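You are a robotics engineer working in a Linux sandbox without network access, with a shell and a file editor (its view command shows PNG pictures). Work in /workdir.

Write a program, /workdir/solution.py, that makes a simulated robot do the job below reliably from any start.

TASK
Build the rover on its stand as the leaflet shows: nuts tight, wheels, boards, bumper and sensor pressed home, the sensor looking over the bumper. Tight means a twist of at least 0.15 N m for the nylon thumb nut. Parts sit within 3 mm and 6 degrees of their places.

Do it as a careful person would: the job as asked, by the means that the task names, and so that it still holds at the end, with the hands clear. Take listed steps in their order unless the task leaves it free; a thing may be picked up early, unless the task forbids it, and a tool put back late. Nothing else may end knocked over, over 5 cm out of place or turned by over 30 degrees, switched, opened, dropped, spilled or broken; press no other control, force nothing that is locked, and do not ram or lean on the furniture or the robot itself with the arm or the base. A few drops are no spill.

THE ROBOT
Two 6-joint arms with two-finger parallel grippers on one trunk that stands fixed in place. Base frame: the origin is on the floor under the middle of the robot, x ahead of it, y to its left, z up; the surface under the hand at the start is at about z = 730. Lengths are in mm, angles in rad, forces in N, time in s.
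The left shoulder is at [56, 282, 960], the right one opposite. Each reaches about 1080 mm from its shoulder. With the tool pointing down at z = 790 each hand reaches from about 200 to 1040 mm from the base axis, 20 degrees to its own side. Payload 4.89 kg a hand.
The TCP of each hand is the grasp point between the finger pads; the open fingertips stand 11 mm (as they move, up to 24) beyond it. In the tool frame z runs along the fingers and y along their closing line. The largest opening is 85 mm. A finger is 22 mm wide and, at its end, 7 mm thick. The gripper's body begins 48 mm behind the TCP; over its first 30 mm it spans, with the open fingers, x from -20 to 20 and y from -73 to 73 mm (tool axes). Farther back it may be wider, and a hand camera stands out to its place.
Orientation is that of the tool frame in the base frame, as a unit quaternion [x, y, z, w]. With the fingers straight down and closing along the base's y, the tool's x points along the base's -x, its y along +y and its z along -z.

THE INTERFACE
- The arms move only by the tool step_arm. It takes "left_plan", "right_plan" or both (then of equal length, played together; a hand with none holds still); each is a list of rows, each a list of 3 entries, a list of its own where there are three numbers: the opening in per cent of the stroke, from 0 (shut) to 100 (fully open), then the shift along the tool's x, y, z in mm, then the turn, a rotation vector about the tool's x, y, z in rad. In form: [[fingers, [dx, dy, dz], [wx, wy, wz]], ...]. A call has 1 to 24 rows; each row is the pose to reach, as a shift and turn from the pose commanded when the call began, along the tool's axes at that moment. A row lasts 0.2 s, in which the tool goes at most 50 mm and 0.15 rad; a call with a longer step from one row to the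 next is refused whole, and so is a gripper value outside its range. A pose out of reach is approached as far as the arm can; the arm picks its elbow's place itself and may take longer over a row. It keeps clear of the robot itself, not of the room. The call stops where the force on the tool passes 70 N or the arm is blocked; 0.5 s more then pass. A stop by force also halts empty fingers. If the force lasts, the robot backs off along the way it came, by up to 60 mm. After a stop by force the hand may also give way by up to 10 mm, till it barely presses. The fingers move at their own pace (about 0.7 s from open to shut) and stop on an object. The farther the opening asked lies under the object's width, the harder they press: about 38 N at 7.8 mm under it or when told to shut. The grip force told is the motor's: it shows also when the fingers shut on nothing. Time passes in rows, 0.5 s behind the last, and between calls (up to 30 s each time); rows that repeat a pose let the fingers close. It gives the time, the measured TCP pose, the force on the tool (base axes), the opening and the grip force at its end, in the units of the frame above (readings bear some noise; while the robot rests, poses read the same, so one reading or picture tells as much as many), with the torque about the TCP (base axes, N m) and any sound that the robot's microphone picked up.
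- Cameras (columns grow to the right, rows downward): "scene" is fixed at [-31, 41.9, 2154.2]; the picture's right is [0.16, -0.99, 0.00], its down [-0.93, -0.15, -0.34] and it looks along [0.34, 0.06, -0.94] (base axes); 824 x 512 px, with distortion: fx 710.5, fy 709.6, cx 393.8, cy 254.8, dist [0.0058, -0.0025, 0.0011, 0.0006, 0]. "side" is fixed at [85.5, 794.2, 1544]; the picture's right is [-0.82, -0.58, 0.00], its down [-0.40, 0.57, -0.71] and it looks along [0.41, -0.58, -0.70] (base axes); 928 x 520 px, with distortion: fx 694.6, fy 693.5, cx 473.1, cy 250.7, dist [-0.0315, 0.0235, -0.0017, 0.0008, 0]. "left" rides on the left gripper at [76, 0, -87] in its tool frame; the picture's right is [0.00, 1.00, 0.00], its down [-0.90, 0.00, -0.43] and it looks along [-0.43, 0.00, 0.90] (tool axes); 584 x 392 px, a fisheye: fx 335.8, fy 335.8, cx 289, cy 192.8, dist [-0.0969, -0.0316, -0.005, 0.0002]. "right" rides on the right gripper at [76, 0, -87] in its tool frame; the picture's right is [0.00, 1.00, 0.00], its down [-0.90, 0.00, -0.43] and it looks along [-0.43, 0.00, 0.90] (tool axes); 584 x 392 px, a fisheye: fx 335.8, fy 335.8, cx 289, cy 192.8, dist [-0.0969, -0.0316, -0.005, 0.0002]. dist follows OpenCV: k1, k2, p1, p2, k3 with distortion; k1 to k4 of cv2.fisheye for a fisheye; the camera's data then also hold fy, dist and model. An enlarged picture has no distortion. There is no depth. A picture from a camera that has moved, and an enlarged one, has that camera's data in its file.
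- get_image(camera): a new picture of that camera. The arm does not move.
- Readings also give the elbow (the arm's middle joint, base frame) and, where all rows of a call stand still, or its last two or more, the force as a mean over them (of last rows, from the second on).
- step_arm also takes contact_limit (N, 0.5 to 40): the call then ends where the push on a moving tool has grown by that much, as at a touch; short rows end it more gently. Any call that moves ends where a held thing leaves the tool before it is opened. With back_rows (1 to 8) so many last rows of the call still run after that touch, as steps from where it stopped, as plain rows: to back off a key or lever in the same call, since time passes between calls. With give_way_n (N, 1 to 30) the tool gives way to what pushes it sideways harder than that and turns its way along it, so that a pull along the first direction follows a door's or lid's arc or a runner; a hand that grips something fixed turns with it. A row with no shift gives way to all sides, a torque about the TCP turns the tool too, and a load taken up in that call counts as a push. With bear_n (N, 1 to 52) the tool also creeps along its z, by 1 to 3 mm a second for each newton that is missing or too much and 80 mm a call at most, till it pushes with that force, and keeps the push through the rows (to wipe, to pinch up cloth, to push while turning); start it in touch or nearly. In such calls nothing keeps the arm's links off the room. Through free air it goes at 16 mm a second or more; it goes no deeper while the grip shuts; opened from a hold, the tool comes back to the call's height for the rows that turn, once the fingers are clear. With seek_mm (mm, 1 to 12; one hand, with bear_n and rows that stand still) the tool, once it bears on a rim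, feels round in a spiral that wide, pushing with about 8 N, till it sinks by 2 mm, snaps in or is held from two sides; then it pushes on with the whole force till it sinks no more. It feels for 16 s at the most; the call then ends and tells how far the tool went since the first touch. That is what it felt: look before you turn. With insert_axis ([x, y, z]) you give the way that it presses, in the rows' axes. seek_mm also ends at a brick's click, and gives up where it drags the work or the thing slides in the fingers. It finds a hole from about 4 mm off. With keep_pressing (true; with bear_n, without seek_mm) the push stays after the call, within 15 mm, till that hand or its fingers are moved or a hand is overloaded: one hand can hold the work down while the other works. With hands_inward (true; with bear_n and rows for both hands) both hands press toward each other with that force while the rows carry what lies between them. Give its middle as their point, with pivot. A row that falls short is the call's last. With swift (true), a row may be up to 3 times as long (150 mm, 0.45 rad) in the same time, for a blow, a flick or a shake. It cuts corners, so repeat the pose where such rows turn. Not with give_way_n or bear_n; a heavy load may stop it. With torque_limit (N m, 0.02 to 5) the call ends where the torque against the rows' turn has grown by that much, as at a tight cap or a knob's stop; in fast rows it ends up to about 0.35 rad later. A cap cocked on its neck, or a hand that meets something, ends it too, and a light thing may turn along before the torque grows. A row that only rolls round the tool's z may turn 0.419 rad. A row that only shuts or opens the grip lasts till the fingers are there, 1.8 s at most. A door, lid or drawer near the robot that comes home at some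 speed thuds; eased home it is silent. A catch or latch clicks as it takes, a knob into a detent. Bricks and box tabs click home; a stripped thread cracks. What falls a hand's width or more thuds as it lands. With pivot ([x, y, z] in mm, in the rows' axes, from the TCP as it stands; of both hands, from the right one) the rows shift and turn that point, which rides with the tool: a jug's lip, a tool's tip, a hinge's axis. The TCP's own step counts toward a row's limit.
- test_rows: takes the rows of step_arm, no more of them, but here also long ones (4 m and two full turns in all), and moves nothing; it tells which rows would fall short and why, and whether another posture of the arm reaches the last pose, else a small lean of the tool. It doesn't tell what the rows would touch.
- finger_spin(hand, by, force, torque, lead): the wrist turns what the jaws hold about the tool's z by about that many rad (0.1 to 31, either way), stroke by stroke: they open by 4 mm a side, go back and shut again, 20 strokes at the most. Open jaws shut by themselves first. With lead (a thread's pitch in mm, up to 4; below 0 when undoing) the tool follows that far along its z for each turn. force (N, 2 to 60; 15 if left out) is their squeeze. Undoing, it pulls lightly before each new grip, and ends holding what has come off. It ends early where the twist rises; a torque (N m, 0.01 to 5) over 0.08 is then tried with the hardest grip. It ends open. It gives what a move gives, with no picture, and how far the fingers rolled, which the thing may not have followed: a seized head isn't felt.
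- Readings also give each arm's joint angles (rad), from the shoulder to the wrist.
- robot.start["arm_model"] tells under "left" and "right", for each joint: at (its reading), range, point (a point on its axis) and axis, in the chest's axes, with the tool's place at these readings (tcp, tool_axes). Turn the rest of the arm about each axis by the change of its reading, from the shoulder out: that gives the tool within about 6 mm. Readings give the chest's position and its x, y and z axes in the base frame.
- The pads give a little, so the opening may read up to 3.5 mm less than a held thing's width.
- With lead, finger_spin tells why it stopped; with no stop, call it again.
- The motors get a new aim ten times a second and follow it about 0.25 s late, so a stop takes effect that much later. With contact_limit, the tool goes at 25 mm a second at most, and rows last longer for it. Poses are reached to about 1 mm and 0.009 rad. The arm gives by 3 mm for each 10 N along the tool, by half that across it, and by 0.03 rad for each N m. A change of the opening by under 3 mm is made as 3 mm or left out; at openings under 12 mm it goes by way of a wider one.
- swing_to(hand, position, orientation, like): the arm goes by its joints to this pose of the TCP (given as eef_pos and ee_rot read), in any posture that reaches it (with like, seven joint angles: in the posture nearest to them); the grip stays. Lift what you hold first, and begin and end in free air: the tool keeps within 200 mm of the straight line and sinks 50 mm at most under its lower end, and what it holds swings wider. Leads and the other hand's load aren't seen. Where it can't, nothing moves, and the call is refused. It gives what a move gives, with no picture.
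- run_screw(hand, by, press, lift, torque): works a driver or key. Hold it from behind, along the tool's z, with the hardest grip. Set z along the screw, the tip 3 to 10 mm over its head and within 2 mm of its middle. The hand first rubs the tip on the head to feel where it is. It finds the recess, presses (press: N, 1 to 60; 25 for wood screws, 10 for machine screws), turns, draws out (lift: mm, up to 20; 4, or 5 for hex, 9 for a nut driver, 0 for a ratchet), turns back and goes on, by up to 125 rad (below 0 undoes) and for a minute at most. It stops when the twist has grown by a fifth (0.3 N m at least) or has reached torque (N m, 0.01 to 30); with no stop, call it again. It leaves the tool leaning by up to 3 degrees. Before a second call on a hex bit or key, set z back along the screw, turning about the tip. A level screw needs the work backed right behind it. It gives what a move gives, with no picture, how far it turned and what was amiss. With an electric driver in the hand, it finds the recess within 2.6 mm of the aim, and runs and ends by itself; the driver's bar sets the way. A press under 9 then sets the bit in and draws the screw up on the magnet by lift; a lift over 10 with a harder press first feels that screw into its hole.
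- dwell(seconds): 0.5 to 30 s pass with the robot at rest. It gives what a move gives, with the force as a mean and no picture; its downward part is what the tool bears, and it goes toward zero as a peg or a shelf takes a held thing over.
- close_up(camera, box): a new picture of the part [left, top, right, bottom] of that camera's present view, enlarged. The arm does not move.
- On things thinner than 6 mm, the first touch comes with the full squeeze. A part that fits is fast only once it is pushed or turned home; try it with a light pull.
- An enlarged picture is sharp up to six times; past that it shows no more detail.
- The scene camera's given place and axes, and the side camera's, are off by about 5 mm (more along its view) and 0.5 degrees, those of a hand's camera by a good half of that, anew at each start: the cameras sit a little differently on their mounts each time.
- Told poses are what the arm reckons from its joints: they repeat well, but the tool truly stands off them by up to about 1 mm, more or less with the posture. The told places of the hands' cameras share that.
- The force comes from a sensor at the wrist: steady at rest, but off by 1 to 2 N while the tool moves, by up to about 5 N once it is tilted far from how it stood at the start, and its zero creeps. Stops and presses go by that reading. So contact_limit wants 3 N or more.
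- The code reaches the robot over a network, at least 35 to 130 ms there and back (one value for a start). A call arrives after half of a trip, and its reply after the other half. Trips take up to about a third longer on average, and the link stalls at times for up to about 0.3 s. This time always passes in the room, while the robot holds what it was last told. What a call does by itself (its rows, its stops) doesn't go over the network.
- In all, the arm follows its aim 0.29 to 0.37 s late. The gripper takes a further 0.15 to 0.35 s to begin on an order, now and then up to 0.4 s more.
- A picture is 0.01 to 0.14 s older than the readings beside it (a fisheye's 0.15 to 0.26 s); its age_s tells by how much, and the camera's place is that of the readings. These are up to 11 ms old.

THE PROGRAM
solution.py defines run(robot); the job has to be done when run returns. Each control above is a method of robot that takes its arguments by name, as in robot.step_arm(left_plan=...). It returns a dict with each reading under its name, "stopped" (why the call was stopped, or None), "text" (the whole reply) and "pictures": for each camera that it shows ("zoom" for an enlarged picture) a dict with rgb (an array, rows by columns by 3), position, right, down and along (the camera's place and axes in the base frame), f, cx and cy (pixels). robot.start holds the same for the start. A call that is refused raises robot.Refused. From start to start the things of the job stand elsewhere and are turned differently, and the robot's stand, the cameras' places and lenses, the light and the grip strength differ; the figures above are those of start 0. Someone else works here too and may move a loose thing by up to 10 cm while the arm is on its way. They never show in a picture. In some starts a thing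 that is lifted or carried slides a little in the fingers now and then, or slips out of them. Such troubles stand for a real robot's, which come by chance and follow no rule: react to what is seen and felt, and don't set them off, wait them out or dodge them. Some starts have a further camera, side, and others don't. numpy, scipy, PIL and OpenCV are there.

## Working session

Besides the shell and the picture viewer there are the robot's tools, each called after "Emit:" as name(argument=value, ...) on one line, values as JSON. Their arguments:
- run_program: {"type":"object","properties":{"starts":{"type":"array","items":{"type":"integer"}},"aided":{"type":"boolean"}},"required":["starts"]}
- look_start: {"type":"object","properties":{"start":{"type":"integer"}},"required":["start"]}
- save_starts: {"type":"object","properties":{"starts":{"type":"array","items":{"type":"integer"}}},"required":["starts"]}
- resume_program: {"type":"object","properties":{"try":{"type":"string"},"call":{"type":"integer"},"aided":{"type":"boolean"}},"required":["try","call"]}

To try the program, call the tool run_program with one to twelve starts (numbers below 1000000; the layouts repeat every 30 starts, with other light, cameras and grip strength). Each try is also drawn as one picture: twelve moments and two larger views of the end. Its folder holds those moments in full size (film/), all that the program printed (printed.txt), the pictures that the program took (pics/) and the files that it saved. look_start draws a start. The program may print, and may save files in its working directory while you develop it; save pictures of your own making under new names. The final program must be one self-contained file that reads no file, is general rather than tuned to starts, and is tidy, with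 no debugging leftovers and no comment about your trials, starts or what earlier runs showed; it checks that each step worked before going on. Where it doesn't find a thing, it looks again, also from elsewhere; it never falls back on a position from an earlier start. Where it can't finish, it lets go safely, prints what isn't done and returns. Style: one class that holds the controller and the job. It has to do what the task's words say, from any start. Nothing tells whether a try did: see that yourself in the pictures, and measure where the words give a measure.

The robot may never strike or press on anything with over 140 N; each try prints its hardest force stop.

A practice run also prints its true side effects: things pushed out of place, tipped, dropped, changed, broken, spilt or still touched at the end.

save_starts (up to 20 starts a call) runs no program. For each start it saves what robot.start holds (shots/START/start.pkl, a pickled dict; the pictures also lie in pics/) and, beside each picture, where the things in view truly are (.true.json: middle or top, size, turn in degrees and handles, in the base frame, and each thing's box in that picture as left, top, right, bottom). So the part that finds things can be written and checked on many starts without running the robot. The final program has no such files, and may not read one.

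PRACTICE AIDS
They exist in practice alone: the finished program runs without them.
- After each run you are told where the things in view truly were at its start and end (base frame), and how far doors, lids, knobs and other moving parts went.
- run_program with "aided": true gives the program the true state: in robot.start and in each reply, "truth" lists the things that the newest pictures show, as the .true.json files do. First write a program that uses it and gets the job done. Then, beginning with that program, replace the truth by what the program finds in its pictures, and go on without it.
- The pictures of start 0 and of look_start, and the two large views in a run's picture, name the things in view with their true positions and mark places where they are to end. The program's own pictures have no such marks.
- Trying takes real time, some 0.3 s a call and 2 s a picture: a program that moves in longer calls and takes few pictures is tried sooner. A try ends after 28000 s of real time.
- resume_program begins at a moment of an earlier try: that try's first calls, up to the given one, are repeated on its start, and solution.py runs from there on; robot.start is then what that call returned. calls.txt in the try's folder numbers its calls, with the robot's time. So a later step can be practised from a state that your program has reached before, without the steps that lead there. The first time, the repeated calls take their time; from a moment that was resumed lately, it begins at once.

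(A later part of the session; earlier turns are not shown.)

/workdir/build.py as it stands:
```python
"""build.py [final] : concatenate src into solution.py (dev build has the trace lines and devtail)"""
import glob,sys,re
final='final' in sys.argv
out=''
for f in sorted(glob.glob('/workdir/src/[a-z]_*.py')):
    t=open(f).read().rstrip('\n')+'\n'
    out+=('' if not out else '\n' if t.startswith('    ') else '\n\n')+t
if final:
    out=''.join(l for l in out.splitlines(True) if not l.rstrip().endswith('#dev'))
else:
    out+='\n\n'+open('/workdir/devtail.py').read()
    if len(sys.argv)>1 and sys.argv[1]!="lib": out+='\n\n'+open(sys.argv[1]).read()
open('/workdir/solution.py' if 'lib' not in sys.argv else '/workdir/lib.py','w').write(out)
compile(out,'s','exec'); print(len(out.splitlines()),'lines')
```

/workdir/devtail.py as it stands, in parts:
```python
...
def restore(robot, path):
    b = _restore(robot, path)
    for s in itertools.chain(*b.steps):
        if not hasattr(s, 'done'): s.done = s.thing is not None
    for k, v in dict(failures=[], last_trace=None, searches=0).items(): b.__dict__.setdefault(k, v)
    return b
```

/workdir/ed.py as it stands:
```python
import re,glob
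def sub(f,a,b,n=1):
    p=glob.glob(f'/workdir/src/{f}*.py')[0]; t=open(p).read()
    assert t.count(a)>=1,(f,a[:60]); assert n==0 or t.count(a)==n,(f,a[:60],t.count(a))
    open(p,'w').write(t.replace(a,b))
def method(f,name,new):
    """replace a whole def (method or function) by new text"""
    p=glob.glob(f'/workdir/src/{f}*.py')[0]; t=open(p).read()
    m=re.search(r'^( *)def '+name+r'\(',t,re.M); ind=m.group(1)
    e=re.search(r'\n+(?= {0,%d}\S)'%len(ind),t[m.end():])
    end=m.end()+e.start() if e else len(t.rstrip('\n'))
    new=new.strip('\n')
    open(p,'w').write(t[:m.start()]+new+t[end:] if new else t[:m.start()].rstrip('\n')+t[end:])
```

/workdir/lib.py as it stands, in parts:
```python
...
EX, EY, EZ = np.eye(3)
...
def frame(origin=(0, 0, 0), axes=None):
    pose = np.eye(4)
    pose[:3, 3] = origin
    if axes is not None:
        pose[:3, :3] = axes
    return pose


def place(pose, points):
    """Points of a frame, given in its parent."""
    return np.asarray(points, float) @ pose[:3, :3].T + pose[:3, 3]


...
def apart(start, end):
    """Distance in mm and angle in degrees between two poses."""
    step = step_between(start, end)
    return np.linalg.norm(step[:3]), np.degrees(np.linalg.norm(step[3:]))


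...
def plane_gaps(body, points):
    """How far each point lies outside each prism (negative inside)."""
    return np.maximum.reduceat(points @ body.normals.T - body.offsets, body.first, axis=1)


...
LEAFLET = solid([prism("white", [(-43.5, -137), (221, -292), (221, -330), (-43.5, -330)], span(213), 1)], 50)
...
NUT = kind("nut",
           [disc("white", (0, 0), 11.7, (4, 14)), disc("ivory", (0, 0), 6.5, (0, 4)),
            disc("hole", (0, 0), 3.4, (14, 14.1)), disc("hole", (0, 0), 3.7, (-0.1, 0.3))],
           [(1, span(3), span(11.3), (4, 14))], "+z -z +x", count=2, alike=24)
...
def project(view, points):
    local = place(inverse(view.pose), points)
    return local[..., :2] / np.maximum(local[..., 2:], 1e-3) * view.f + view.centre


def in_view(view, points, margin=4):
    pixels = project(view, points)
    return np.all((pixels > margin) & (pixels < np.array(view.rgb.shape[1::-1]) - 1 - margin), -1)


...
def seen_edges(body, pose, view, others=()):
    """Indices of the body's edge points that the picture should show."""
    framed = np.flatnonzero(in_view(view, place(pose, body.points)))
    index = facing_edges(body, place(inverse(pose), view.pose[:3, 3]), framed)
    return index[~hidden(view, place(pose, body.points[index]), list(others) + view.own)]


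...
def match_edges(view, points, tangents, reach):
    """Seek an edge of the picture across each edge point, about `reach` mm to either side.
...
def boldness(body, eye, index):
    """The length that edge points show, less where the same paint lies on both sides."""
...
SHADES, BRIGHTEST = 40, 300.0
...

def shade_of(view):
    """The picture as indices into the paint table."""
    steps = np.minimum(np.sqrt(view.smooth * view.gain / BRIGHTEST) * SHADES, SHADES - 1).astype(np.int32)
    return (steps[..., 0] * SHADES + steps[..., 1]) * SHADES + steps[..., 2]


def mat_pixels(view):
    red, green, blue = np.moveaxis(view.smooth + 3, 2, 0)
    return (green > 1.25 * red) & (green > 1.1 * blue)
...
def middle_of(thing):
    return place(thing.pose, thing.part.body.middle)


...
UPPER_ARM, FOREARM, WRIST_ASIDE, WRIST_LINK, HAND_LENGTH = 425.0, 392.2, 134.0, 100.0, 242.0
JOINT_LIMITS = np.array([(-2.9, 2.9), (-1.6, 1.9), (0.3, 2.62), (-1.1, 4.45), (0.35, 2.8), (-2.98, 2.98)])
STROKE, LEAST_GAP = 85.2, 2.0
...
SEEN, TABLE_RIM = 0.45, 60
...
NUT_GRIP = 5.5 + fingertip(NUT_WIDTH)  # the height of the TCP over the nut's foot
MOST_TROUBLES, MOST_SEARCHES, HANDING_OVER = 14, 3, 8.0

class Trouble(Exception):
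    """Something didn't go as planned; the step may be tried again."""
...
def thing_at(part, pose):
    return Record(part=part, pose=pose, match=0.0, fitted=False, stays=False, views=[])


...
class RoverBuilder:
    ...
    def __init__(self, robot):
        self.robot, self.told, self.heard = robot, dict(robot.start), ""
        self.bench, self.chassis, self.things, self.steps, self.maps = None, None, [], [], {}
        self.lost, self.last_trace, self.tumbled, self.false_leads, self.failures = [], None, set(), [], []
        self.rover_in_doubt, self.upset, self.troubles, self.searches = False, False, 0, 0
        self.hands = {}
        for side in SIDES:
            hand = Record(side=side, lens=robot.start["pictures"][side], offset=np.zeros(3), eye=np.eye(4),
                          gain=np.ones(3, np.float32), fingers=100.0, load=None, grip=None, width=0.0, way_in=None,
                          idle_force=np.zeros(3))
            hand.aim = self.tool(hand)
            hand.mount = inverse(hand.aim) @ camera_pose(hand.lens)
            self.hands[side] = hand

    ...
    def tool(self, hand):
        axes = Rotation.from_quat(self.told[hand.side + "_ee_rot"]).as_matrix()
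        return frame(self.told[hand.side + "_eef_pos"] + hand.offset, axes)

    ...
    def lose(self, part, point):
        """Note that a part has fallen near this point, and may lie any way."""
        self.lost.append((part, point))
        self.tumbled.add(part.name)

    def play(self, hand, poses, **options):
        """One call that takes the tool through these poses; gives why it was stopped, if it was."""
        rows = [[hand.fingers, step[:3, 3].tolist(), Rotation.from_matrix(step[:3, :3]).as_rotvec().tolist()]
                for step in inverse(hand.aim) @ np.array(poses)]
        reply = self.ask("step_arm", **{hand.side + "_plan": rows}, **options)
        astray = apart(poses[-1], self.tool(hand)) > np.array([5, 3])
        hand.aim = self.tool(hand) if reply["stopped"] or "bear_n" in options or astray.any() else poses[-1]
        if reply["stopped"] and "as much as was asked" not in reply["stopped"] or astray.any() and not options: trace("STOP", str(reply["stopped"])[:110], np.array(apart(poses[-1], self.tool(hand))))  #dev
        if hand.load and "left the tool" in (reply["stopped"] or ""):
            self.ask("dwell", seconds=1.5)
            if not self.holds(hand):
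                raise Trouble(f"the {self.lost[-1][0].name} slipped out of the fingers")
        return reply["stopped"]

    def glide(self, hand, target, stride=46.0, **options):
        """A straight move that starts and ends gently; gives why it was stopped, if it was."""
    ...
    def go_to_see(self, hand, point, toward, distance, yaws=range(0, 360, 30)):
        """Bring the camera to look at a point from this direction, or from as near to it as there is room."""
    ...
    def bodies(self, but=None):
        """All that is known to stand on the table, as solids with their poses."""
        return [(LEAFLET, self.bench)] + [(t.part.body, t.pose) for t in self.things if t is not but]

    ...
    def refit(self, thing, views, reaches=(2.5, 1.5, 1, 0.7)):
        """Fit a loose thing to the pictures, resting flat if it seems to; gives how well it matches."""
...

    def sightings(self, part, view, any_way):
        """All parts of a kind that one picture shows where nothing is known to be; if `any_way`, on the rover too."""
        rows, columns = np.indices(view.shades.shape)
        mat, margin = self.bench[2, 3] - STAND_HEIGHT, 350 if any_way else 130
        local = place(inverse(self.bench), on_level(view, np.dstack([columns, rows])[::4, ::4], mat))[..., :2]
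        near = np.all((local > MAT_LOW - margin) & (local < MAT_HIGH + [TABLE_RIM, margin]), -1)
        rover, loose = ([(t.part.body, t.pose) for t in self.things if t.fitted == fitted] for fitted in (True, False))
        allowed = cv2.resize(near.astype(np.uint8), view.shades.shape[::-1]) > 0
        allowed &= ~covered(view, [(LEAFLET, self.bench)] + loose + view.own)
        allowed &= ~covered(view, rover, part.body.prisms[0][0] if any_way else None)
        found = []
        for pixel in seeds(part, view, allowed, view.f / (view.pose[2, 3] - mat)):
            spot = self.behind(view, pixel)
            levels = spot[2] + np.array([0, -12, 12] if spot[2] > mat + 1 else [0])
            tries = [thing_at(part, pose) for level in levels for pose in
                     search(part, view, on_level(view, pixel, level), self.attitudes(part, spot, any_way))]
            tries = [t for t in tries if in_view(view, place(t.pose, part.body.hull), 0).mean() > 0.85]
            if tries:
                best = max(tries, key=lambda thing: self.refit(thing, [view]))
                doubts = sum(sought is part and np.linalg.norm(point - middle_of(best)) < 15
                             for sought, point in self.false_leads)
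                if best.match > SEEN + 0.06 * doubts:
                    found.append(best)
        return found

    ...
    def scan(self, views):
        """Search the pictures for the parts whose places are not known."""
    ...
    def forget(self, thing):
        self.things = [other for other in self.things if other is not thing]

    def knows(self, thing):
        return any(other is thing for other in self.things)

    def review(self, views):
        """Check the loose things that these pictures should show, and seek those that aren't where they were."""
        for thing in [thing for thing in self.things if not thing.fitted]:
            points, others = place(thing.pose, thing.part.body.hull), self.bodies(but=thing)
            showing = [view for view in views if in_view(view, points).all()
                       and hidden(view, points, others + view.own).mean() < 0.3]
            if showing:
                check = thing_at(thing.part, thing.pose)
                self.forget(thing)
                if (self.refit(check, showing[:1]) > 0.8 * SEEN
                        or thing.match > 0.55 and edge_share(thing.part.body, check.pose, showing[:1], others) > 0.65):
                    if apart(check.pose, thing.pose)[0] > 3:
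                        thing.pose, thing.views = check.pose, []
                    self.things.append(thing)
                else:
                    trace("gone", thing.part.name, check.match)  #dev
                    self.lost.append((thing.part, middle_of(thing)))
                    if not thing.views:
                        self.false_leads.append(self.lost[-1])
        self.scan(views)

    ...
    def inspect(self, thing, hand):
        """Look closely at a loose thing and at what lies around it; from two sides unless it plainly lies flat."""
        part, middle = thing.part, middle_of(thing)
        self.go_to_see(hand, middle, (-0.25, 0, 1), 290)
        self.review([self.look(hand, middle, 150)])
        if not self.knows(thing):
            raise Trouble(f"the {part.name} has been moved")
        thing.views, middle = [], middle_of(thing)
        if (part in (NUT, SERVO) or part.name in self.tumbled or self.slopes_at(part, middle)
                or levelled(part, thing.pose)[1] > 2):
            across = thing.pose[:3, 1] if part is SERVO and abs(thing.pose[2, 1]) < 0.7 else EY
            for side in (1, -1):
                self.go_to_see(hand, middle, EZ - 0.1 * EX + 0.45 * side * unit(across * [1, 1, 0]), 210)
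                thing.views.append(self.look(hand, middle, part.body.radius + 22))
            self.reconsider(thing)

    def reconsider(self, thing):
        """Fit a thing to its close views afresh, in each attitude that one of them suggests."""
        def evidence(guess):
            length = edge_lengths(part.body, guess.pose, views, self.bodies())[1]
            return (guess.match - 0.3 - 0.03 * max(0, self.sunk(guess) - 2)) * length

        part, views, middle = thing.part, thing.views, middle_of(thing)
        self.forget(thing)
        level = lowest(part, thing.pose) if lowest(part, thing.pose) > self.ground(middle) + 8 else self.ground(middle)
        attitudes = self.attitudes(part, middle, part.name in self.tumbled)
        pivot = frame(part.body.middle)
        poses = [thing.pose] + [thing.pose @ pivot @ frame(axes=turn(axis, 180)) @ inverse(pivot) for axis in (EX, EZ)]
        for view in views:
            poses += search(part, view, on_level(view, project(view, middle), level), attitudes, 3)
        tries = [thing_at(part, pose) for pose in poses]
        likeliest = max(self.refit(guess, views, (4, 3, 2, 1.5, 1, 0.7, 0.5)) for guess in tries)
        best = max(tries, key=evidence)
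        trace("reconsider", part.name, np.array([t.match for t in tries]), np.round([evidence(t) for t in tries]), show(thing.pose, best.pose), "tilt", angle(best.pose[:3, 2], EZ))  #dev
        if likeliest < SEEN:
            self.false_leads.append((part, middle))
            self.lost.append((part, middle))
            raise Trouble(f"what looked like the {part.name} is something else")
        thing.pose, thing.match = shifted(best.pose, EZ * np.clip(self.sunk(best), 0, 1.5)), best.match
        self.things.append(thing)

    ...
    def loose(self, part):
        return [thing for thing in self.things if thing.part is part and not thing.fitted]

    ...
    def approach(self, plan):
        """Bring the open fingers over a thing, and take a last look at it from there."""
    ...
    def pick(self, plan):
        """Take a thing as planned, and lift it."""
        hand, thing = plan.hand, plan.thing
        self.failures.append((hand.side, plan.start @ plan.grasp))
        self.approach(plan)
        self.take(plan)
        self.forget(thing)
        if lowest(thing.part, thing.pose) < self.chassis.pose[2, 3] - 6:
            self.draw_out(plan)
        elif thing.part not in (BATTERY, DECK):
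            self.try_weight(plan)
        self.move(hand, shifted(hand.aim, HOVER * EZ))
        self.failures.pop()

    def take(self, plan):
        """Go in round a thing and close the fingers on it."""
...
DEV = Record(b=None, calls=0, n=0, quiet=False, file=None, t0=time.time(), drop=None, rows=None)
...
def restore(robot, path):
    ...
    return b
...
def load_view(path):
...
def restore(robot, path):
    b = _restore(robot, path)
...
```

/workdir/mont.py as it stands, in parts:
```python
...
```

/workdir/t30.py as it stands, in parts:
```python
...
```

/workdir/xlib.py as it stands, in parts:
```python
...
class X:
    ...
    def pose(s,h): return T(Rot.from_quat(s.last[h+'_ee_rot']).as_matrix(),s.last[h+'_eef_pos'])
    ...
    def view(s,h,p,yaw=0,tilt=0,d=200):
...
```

```bash
cd /workdir; cat > e50.py <<'EOF'
from ed import *
method('d','shade_of','''
def shade_of(view):
    """The picture as indices into the paint table. A channel that is burnt out counts as the pixel's brightest."""
    light = view.smooth * view.gain
    light = np.where(view.smooth > 250, light.max(2, keepdims=True), light)
    steps = np.minimum(np.sqrt(light / BRIGHTEST) * SHADES, SHADES - 1).astype(np.int32)
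    return (steps[..., 0] * SHADES + steps[..., 1]) * SHADES + steps[..., 2]
''')
sub('i','''            tries = [t for t in tries if in_view(view, place(t.pose, part.body.hull), 0).mean() > 0.85]
''','''            tries = [t for t in tries if in_view(view, place(t.pose, part.body.hull), 0).mean() > 0.85
                     and plane_gaps(LEAFLET, place(inverse(self.bench), [middle_of(t)])).min() > 4]
''')
EOF
python3 e50.py; python3 build.py lib; python3 t30.py; python3 sv.py 030_start36 41n,129n,227n,461n,700n,773n 3 400
```

```text
2522 lines
41 [(array([754., 455., 737.]), 0.52)] | true [754. 455. 737.] 0.52 0.62 0.78 px [354. 366.] seeds [[352.0, 364.0], [26.0, 406.0], [0.0, 442.0], [136.0, 366.0], [20.0, 96.0]] [0.62 0.65 0.7 ] [255 255 255]
129 [(array([754., 456., 736.]), 0.66)] | true [754. 455. 736.] 0.66 0.8 0.82 px [519. 332.] seeds [[74.0, 444.0], [516.0, 338.0], [132.0, 506.0], [170.0, 376.0], [36.0, 442.0]] [0.62 0.65 0.7 ] [254 249 224]
227 [(array([754., 455., 737.]), 0.48)] | true [754. 455. 737.] 0.47 0.58 0.76 px [422. 461.] seeds [[112.0, 502.0], [418.0, 458.0], [12.0, 538.0], [340.0, 280.0], [44.0, 516.0]] [0.62 0.65 0.7 ] [255 255 255]
461 [(array([637., 368., 748.]), 0.71)] | true [754. 454. 737.] 0.38 0.46 0.77 px [322. 510.] seeds [[16.0, 392.0], [290.0, 286.0], [320.0, 504.0], [92.0, 510.0], [502.0, 514.0]] [0.62 0.65 0.7 ] [255 255 255]
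700 [] | true [754. 454. 737.] 0.37 0.51 0.69 px [535. 380.] seeds [[22.0, 524.0], [100.0, 304.0], [174.0, 400.0], [116.0, 518.0], [58.0, 298.0]] [0.62 0.65 0.7 ] [254 254 254]
773 [] | true [754. 454. 737.] 0.43 0.58 0.7 px [534. 381.] seeds [[20.0, 522.0], [98.0, 306.0], [174.0, 400.0], [116.0, 518.0], [56.0, 296.0]] [0.62 0.65 0.7 ] [255 255 255]
788 [] | true [754. 455. 737.] 0.45 0.54 0.79 px [354. 366.] seeds [[24.0, 408.0], [350.0, 364.0], [0.0, 442.0], [316.0, 386.0], [352.0, 324.0]] [0.62 0.65 0.7 ] [255 255 255]
```

View /workdir/v/a.png

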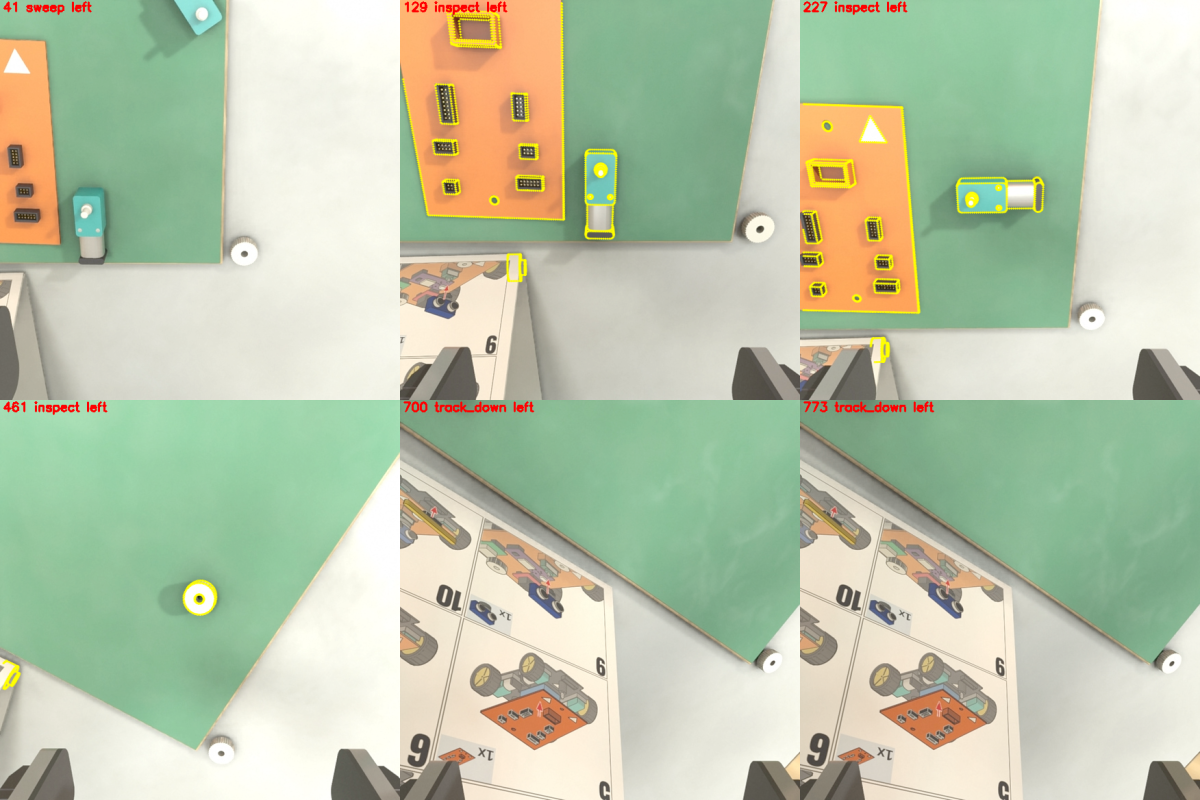

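```bash
cd /workdir; cat > t32.py <<'EOF'
exec(open('/workdir/lib.py').read())
b=restore(None,'/workdir/runs/030_start36/ck/0077.pkl')
b.things=[t for t in b.things if t.part is not NUT]
true=np.array([755,454,737.]); ims=[]
for n in (41,129,227,461,700,773):
    v=load_view(f'/workdir/runs/030_start36/views/{n:04d}.pkl')
    t=thing_at(NUT,frame(true-7*EZ)); b.refit(t,[v]); body=NUT.body; pose=t.pose
    index=seen_edges(body,pose,v,b.bodies())
    _,gap,clear=match_edges(v,place(pose,body.points[index]),body.tangents[index]@pose[:3,:3].T,0.9)
    w=boldness(body,place(inverse(pose),v.pose[:3,3]),index)
    g=np.clip(1.6*clear-0.4,0,1)*np.exp(-0.5*(gap/0.6)**2)
    c=project(v,true); S=6; H=34
    M=np.array([[S,0,-S*(c[0]-H)],[0,S,-S*(c[1]-H)]])
    im=cv2.warpAffine(v.rgb,M,(2*H*S,2*H*S),flags=cv2.INTER_CUBIC)
    for p,gg,ww in zip(project(v,place(pose,body.points[index])),g,w):
        q=(M@np.r_[p,1]).astype(int); cv2.circle(im,tuple(map(int,q)),2 if ww>0.6 else 1,(int(255*(1-gg)),int(200*gg),0),-1)
    ims.append(im)
cv2.imwrite('v/a.png',np.vstack([np.hstack(ims[:3]),np.hstack(ims[3:])])[...,::-1])
EOF
python3 t32.py
```

```text
(no output)
```

View /workdir/v/a.png

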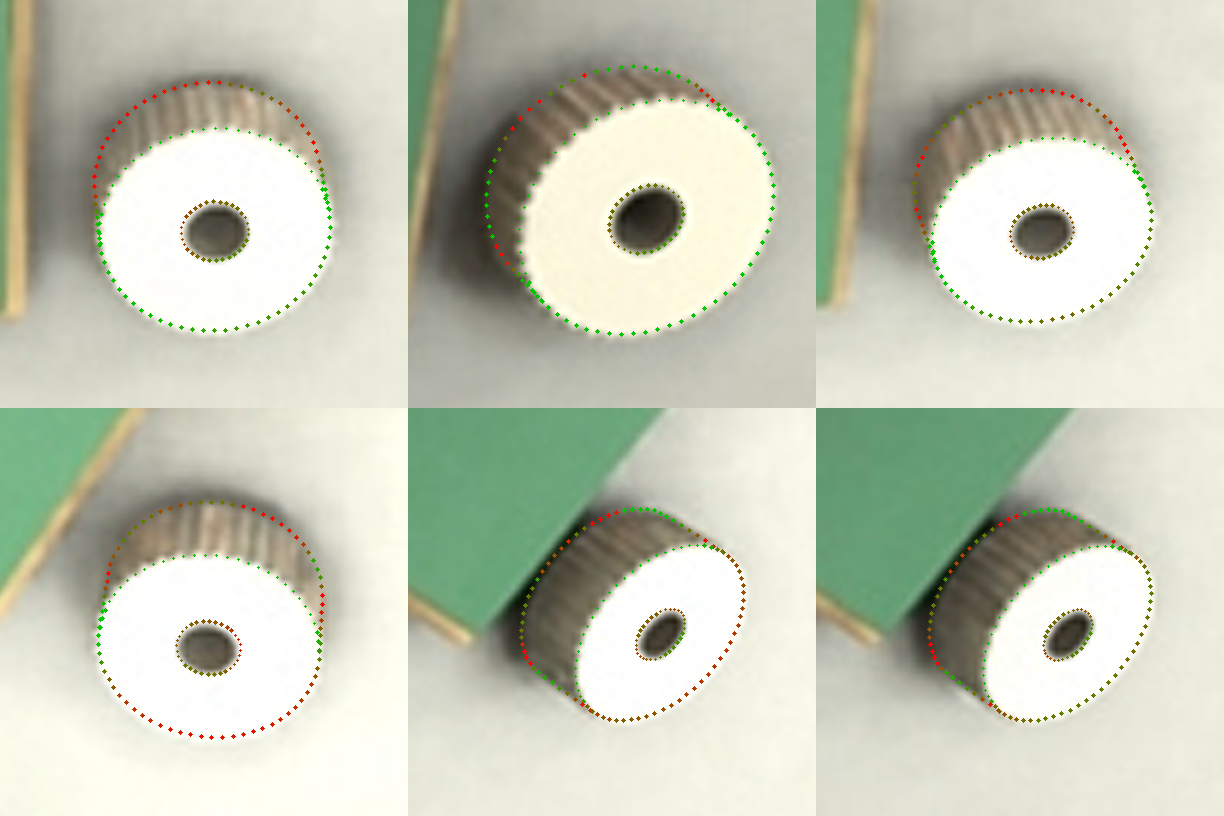

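```bash
cd /workdir; grep -h "STOP None" runs/02[3-9]*/trace.txt runs/030*/trace.txt | sed 's/.*None//' | tr -d '[]' | awk '{print $1,$2}' | sort -n | tail -15; echo; grep -h "STOP None" runs/02[3-9]*/trace.txt runs/030*/trace.txt | sed 's/.*None//' | tr -d '[]' | awk '{print $2,$1}' | sort -n | tail -8
cat > e51.py <<'EOF'
from ed import *
sub('e','[(-2.9, 2.9), (-1.6, 1.9)','[(-2.9, 1.08), (-1.6, 1.9)')
sub('g','MOST_TROUBLES, MOST_SEARCHES, HANDING_OVER = 14, 3, 8.0','MOST_TROUBLES, MOST_SEARCHES, HANDING_OVER = 24, 3, 8.0')
sub('g','match=0.0, fitted=False, stays=False, views=[])','match=0.0, fitted=False, stays=False, misses=0, views=[])')
sub('g','''        self.lost, self.last_trace, self.tumbled, self.false_leads, self.failures = [], None, set(), [], []
''','''        self.lost, self.last_trace, self.false_leads, self.failures = [], None, [], []
        self.tumbled, self.faint = set(), set()
''')
sub('g','''        astray = apart(poses[-1], self.tool(hand)) > np.array([5, 3])
        hand.aim = self.tool(hand) if reply["stopped"] or "bear_n" in options or astray.any() else poses[-1]
''','''        miss = np.max(apart(poses[-1], self.tool(hand)) / np.array([5, 3]))
        hand.aim = self.tool(hand) if reply["stopped"] or "bear_n" in options or miss > 1 else poses[-1]
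''')
sub('g','or astray.any() and not options:','or miss > 1 and not options:')
sub('g','''        return reply["stopped"]

''','''        return reply["stopped"] or ("it fell far short" if miss > 6 else None)

''')
sub('i','''    def sightings(self, part, view, any_way):''','''    def bar(self, part):
        """How well a part has to match to count as seen; less once it has long been sought in vain."""
        return SEEN * (0.72 if part.name in self.faint else 1)

    def sightings(self, part, view, any_way):''')
sub('i','if best.match > SEEN + 0.06 * doubts:','if best.match > self.bar(part) + 0.1 * doubts:')
sub('i','''    def knows(self, thing):''','''    def dismiss(self, thing):
        """Note that what looked like a part here is something else, or is gone."""
        self.forget(thing)
        self.lost.append((thing.part, middle_of(thing)))
        self.false_leads.append(self.lost[-1])

    def knows(self, thing):''')
sub('i','''                if (self.refit(check, showing[:1]) > 0.8 * SEEN
''','''                if (self.refit(check, showing[:1]) > 0.8 * self.bar(thing.part)
''')
sub('i','''                    self.lost.append((thing.part, middle_of(thing)))
                    if not thing.views:
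                        self.false_leads.append(self.lost[-1])
''','''                    self.dismiss(thing)
''')
sub('i','''        if likeliest < SEEN:
            self.false_leads.append((part, middle))
            self.lost.append((part, middle))
''','''        if likeliest < self.bar(part):
            self.dismiss(thing)
''')
sub('i','''                self.tumbled.add(part.name)
        return self.loose(part)''','''                (self.faint if part.name in self.tumbled else self.tumbled).add(part.name)
        return self.loose(part)''')
sub('i','''        part, middle = thing.part, middle_of(thing)
        self.go_to_see(hand, middle, (-0.25, 0, 1), 290)
''','''        part, middle = thing.part, middle_of(thing)
        if thing.misses > 2:
            self.dismiss(thing)
            raise Trouble(f"what looks like the {part.name} can't be taken, and has to be found afresh")
        self.go_to_see(hand, middle, (-0.25, 0, 1), 290)
''')
sub('k','''        self.approach(plan)
        self.take(plan)
        self.forget(thing)
''','''        thing.misses += 1
        self.approach(plan)
        self.take(plan)
        thing.misses = 0
        self.forget(thing)
''')
EOF
git diff --version >/dev/null 2>&1; grep -n "thing.views" src/*.py
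```

```text
18.31 0.26
18.81 0.51
18.9 0.26
30.74 17.33
98.84 1.41
124.94 18.16
126.23 18.74
126.69 8.8
132.15 6.99
133.72 5.62
135. 23.3
135.11 23.18
135.69 7.22
138.43 27.85
142.95 12.65

8.8 126.69
12.65 142.95
17.33 30.74
18.16 124.94
18.74 126.23
23.18 135.11
23.3 135.
27.85 138.43
src/i_scan.py:131:                        thing.pose, thing.views = check.pose, []
src/i_scan.py:136:                    if not thing.views:
src/i_scan.py:150:        thing.views, middle = [], middle_of(thing)
src/i_scan.py:156:                thing.views.append(self.look(hand, middle, part.body.radius + 22))
src/i_scan.py:165:        part, views, middle = thing.part, thing.views, middle_of(thing)
src/k_handle.py:14:        self.refit(thing, [view] + thing.views)
src/k_handle.py:145:        thing.pose, thing.views = self.tool(hand) @ hand.grip, []
```

```bash
cd /workdir; python3 - <<'EOF'
t=open('e51.py').read()
t=t.replace("""''','''                    self.dismiss(thing)
''')""","""''','''                    if thing.views:
                        self.lost.append((thing.part, middle_of(thing)))
                    else:
                        self.dismiss(thing)
''')""")
open('e51.py','w').write(t)
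t=open('devtail.py').read()
t=t.replace("dict(failures=[], last_trace=None, searches=0).items(): b.__dict__.setdefault(k, v)","dict(failures=[], last_trace=None, searches=0, faint=set()).items(): b.__dict__.setdefault(k, v)\n    for t in b.things: t.__dict__.setdefault('misses', 0)")
open('devtail.py','w').write(t)
EOF
python3 e51.py; python3 build.py lib; diff -r src_030 src; python3 t30.py | cut -c1-110; ls t2*.py; head -30 t21.py t22.py t23.py t24.py | cut -c1-200
```

```text
2539 lines
diff -r src_030/d_find.py src/d_find.py
36,37c36,39
<     """The picture as indices into the paint table."""
<     steps = np.minimum(np.sqrt(view.smooth * view.gain / BRIGHTEST) * SHADES, SHADES - 1).astype(np.int32)
---
>     """The picture as indices into the paint table. A channel that is burnt out counts as the pixel's brightest."""
>     light = view.smooth * view.gain
>     light = np.where(view.smooth > 250, light.max(2, keepdims=True), light)
>     steps = np.minimum(np.sqrt(light / BRIGHTEST) * SHADES, SHADES - 1).astype(np.int32)
diff -r src_030/e_arm.py src/e_arm.py
7c7
< JOINT_LIMITS = np.array([(-2.9, 2.9), (-1.6, 1.9), (0.3, 2.62), (-1.1, 4.45), (0.35, 2.8), (-2.98, 2.98)])
---
> JOINT_LIMITS = np.array([(-2.9, 1.08), (-1.6, 1.9), (0.3, 2.62), (-1.1, 4.45), (0.35, 2.8), (-2.98, 2.98)])
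diff -r src_030/g_arms.py src/g_arms.py
8c8
< MOST_TROUBLES, MOST_SEARCHES, HANDING_OVER = 14, 3, 8.0
---
> MOST_TROUBLES, MOST_SEARCHES, HANDING_OVER = 24, 3, 8.0
20c20
<     return Record(part=part, pose=pose, match=0.0, fitted=False, stays=False, views=[])
---
>     return Record(part=part, pose=pose, match=0.0, fitted=False, stays=False, misses=0, views=[])
68c68,69
<         self.lost, self.last_trace, self.tumbled, self.false_leads, self.failures = [], None, set(), [], []
---
>         self.lost, self.last_trace, self.false_leads, self.failures = [], None, [], []
>         self.tumbled, self.faint = set(), set()
111,113c112,114
<         astray = apart(poses[-1], self.tool(hand)) > np.array([5, 3])
<         hand.aim = self.tool(hand) if reply["stopped"] or "bear_n" in options or astray.any() else poses[-1]
<         if reply["stopped"] and "as much as was asked" not in reply["stopped"] or astray.any() and not options: trace("STOP", str(reply["stopped"])[:110], np.array(apart(poses[-1], self.tool(hand))))  #dev
---
>         miss = np.max(apart(poses[-1], self.tool(hand)) / np.array([5, 3]))
>         hand.aim = self.tool(hand) if reply["stopped"] or "bear_n" in options or miss > 1 else poses[-1]
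>         if reply["stopped"] and "as much as was asked" not in reply["stopped"] or miss > 1 and not options: trace("STOP", str(reply["stopped"])[:110], np.array(apart(poses[-1], self.tool(hand))))  #dev
118c119
<         return reply["stopped"]
---
>         return reply["stopped"] or ("it fell far short" if miss > 6 else None)
diff -r src_030/i_scan.py src/i_scan.py
72a73,76
>     def bar(self, part):
>         """How well a part has to match to count as seen; less once it has long been sought in vain."""
>         return SEEN * (0.72 if part.name in self.faint else 1)
> 
89c93,94
<             tries = [t for t in tries if in_view(view, place(t.pose, part.body.hull), 0).mean() > 0.85]
---
>             tries = [t for t in tries if in_view(view, place(t.pose, part.body.hull), 0).mean() > 0.85
>                      and plane_gaps(LEAFLET, place(inverse(self.bench), [middle_of(t)])).min() > 4]
94c99
<                 if best.match > SEEN + 0.06 * doubts:
---
>                 if best.match > self.bar(part) + 0.1 * doubts:
114a120,125
>     def dismiss(self, thing):
>         """Note that what looked like a part here is something else, or is gone."""
>         self.forget(thing)
>         self.lost.append((thing.part, middle_of(thing)))
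>         self.false_leads.append(self.lost[-1])
> 
127c138
<                 if (self.refit(check, showing[:1]) > 0.8 * SEEN
---
>                 if (self.refit(check, showing[:1]) > 0.8 * self.bar(thing.part)
134,136c145,148
<                     self.lost.append((thing.part, middle_of(thing)))
<                     if not thing.views:
<                         self.false_leads.append(self.lost[-1])
---
>                     if thing.views:
>                         self.lost.append((thing.part, middle_of(thing)))
>                     else:
>                         self.dismiss(thing)
144a157,159
>         if thing.misses > 2:
>             self.dismiss(thing)
>             raise Trouble(f"what looks like the {part.name} can't be taken, and has to be found afresh")
176,178c191,192
<         if likeliest < SEEN:
<             self.false_leads.append((part, middle))
<             self.lost.append((part, middle))
---
>         if likeliest < self.bar(part):
>             self.dismiss(thing)
203c217
<                 self.tumbled.add(part.name)
---
>                 (self.faint if part.name in self.tumbled else self.tumbled).add(part.name)
diff -r src_030/k_handle.py src/k_handle.py
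24a25
>         thing.misses += 1
26a28
>         thing.misses = 0
41 [(array([754., 455., 737.]), 0.52)] | true [754. 455. 737.] 0.52 0.62 0.78 px [354. 366.] seeds [[352.0, 36
129 [(array([754., 456., 736.]), 0.66)] | true [754. 455. 736.] 0.66 0.8 0.82 px [519. 332.] seeds [[74.0, 444
227 [(array([754., 455., 737.]), 0.48)] | true [754. 455. 737.] 0.47 0.58 0.76 px [422. 461.] seeds [[112.0, 5
461 [(array([637., 368., 748.]), 0.71)] | true [754. 454. 737.] 0.38 0.46 0.77 px [322. 510.] seeds [[16.0, 39
700 [] | true [754. 454. 737.] 0.37 0.51 0.69 px [535. 380.] seeds [[22.0, 524.0], [100.0, 304.0], [174.0, 400
773 [] | true [754. 454. 737.] 0.43 0.58 0.7 px [534. 381.] seeds [[20.0, 522.0], [98.0, 306.0], [174.0, 400.0
788 [] | true [754. 455. 737.] 0.45 0.54 0.79 px [354. 366.] seeds [[24.0, 408.0], [350.0, 364.0], [0.0, 442.0
t2.py
t20.py
t21.py
t22.py
t23.py
t24.py
t25.py
t26.py
t27.py
t28.py
t29.py
==> t21.py <==
exec(open('/workdir/lib.py').read())
rng=np.random.default_rng(1)
def intrusion(b,pts): return -min(plane_gaps(t.part.body, place(inverse(t.pose), pts)).min() for t in b.things if t.fitted)
cases=[]
for ck,parts in (('0102',[MOTOR]),('0207',[MOTOR]),('0228',[WHEEL]),('0315',[WHEEL]),('0404',[NUT]),('0664',[CONTROLLER,RECEIVER,DRIVER]),('0886',[SERVO,SENSOR,BUMPER])):
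    for part in parts:
        b=restore(None,f'/workdir/runs/025_start30/ck/{ck}.pkl')
        b.things=[t for t in b.things if t.fitted]
        skin=surface(part.body.prisms,4); res=[]
        while len(res)<30:
            R=turn(EZ,rng.uniform(0,360))@part.rests[rng.integers(len(part.rests))]
            p=frame(axes=R); m=place(b.chassis.pose,(rng.uniform(-115,160),rng.uniform(-130,130),0))
            p=shifted(p,np.r_[m[:2]-place(p,part.body.middle)[:2],b.ground(m)-lowest(part,p)])
            d=-intrusion(b,place(p,skin))
            if not 0<d<12: continue
            t=thing_at(part,p); b.things.append(t)
            ok=any(np.isfinite(b.holding(s,t,t.pose@part.turns).costs).any() for s in SIDES)
            under=np.mean(headroom(b.relief(but=t)[0],place(p,skin)[:,None])<-2)
            b.forget(t); res.append((ok,under))
            if not ok: cases.append((ck,part.name,p,under))
        res=np.array(res); print(ck,part.name,'holdable',res[:,0].mean().round(2),'under',(res[:,1]>0.01).mean().round(2),'under of the rest',np.sort(res[res[:,0]==0,1]),flush=True)
pickle.dump(cases,open('cases.pkl','wb'))

==> t22.py <==
exec(open('/workdir/lib.py').read())
def approaches():
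    return [turn(EZ, yaw) @ turn(EX, roll) @ turn(EY, pitch) @ DOWN
            for yaw in range(0, 360, 15) for roll in (0, -20, 20) for pitch in (0, -20, 20, -40, 40, -55, 55)]
def pinches(thing):
    skin, middle = place(thing.pose, surface(thing.part.body.prisms, 2)), middle_of(thing)
    for axes in approaches():
        x, y, z = ((skin - middle) @ axes).T
        for aside in (0, -7, 7, -14, 14, -22, 22):
            between = np.abs(x - aside) < 8
            for bite in (4, 8) if between.sum()>30 else ():
                tip = z[between].min() + bite
                taken = y[(np.abs(x - aside) < 12.5) & (z < tip + 1)]
                width = 3 * np.ceil(np.ptp(taken) / 3)
                if width < 75:
                    yield frame(middle + axes @ [aside, (taken.max() + taken.min()) / 2, tip - fingertip(width)], axes), width, abs(aside) / 15 + 4 / bite
def pushes(b,thing):
    skin, middle = place(thing.pose, surface(thing.part.body.prisms, 3)), middle_of(thing)
    bare=b.relief(but=thing); around=b.relief()
    def buried(heights,shift): return np.mean(headroom(heights,(skin+shift)[:,None])<-2)
    out=[]
    for a in range(0,360,15):
        way=turn(EZ,a)[:,0]
        path=[buried(bare[0],s*way) for s in range(0,70,5)]
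        n=len(path) if max(path)<path[0]+0.03 else int(np.argmax(np.array(path)>=path[0]+0.03))
        if n<4: continue
        length=5*(n-1)
        across=np.cross(EZ,way); u,v,z=(skin-middle)@way,(skin-middle)@across,skin[:,2]
        tools=[]
        for aside in (0,-8,8):

==> t23.py <==
import re,glob,numpy as np
rows=[]
for f in glob.glob('runs/025_start2[89]/trace.txt')+glob.glob('runs/025_start30/trace.txt')+glob.glob('runs/023*/trace.txt'):
    prev=None;name=None
    for l in open(f):
        if ' PLAN ' in l: name=l.split()[3]
        if '] off [' in l: prev=np.array(l.split('off [')[1].split(']')[0].split(),float)
        if '] in ' in l and prev is not None:
            lat=np.sort(np.abs(prev[:3]))[:2]; rows.append((name,np.hypot(*lat),np.linalg.norm(prev[3:]))); prev=None
for n in sorted({r[0] for r in rows}):
    a=np.array([r[1:] for r in rows if r[0]==n]); print(n,len(a),np.percentile(a[:,0],[50,90,100]).round(2),np.percentile(a[:,1],[50,90,100]).round(2))

==> t24.py <==
exec(open('/workdir/lib.py').read())
import glob
def state(d,n):
    b=restore(None,[f for f in sorted(glob.glob(d+'/ck/*')) if int(f[-8:-4])<=n][-1]); return b
d='/workdir/runs/025_start31'
for n in (753,756,764,817,828,918,960,1030,1047,1311):
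    v=load_view(f'{d}/views/{n:04d}.pkl'); b=state(d,n); b.things=v.things; b.chassis=v.things[0]
    t=time.time()
    try: b.sight_rover([v],more=[(v.load.part.body,v.tool@v.grip)] if v.load else [])
    except Trouble as e: print(e)
    print('   ',n,v.why,round(time.time()-t,1),'tilt',round(angle(b.chassis.pose[:3,2],EZ),2))
    if n in (1047,1311):
        p,s=b.sight_stand([v]); print('stand',s,show(b.chassis.pose,p))
for d in sorted(glob.glob('/workdir/runs/0[12][489]_*')):
    fs=sorted(glob.glob(d+'/views/*.pkl'))[-2:]
    vs=[load_view(f) for f in fs]
    if not vs or vs[-1].why!='look_over': continue
    b=state(d,9999); b.things=vs[-1].things; b.chassis=b.things[0]; b.sight_rover(vs)
    p,s=b.sight_stand(vs); print(d[-12:],'stand',round(s,2),show(b.chassis.pose,p),'free',show(b.landmark().pose,fit(DECK.body,b.landmark().pose,vs,(2,1.5,1,.7,.5),b.bodies(b.landmark()),ROUGHLY)))
```

```bash
cd /workdir; cat > e52.py <<'EOF'
from ed import *
sub('i','''            tries = [t for t in tries if in_view(view, place(t.pose, part.body.hull), 0).mean() > 0.85
                     and plane_gaps(LEAFLET, place(inverse(self.bench), [middle_of(t)])).min() > 4]
''','''            tries = [t for t in tries if in_view(view, place(t.pose, part.body.hull), 0).mean() > 0.85]
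''')
sub('i','''                if best.match > self.bar(part) + 0.1 * doubts:
''','''                printed = plane_gaps(LEAFLET, place(inverse(self.bench), [middle_of(best)])).min() < 4
                if best.match > self.bar(part) + 0.1 * doubts and not printed:
''')
EOF
python3 e52.py; python3 build.py lib; cat > t33.py <<'EOF'
exec(open('/workdir/lib.py').read())
import glob
DEV.file=open('/dev/null','w')
for d in sys.argv[1:]:
    ck=sorted(glob.glob(d+'/ck/*'))
    if not ck: continue
    b=restore(None,ck[0]); old=[t for t in b.things if not t.fitted]; n=int(ck[0][-8:-4])
    vs=[load_view(f) for f in sorted(glob.glob(d+'/views/*.pkl')) if int(f[-8:-4])<=n]
    vs=[v for v in vs if v.why=='sweep' or v.why=='<listcomp>'][:12]
    b.things=b.things[:1]; b.scan(vs); out=[]
    for t in b.things[1:]:
        o=min((o for o in old if o.part is t.part),key=lambda o:np.linalg.norm(middle_of(o)-middle_of(t)),default=None)
        if o is None or np.linalg.norm(middle_of(o)-middle_of(t))>3 or abs(o.match-t.match)>0.06 or t.match<0.55: out.append((t.part.name,middle_of(t).round().tolist(),round(float(t.match),2),o and round(float(o.match),2),o and int(np.linalg.norm(middle_of(o)-middle_of(t)))))
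    print(d[-11:],len(vs),len(old),len(b.things)-1,out,flush=True)
EOF
(OMP_NUM_THREADS=1 timeout 560 python3 t33.py runs/030_* > o2.txt 2>&1 &) ; OMP_NUM_THREADS=1 timeout 560 python3 t33.py runs/029_* runs/025_*; cat o2.txt
```

```text
2539 lines
029_start32 12 18 18 []
029_start33 12 18 18 []
029_start34 12 18 18 []
029_start35 12 18 18 []
025_start28 12 18 18 []
025_start29 12 18 18 []
025_start30 12 18 18 []
025_start31 12 18 18 [('servo', [518.0, 97.0, 759.0], 0.51, 0.51, 1)]
030_start36 12 18 18 [('servo', [442.0, -20.0, 748.0], 0.64, 0.63, 3), ('nut', [551.0, 148.0, 748.0], 0.71, 0.63, 0), ('nut', [754.0, 455.0, 737.0], 0.52, 0.55, 208)]
030_start37 12 18 18 []
030_start38 12 18 18 []
030_start39 12 18 18 []
030_start40 12 18 18 [('sensor', [737.0, -351.0, 743.0], 0.63, 0.63, 5)]
030_start41 12 18 18 [('motor', [506.0, 420.0, 740.0], 0.54, 0.54, 0)]
030_start42 12 18 18 [('bumper', [543.0, -112.0, 753.0], 0.93, 0.86, 0), ('motor', [692.0, 283.0, 758.0], 0.76, 0.73, 3)]
030_start43 12 18 18 []
```

```bash
cd /workdir; python3 build.py
```

```text
2539 lines
```

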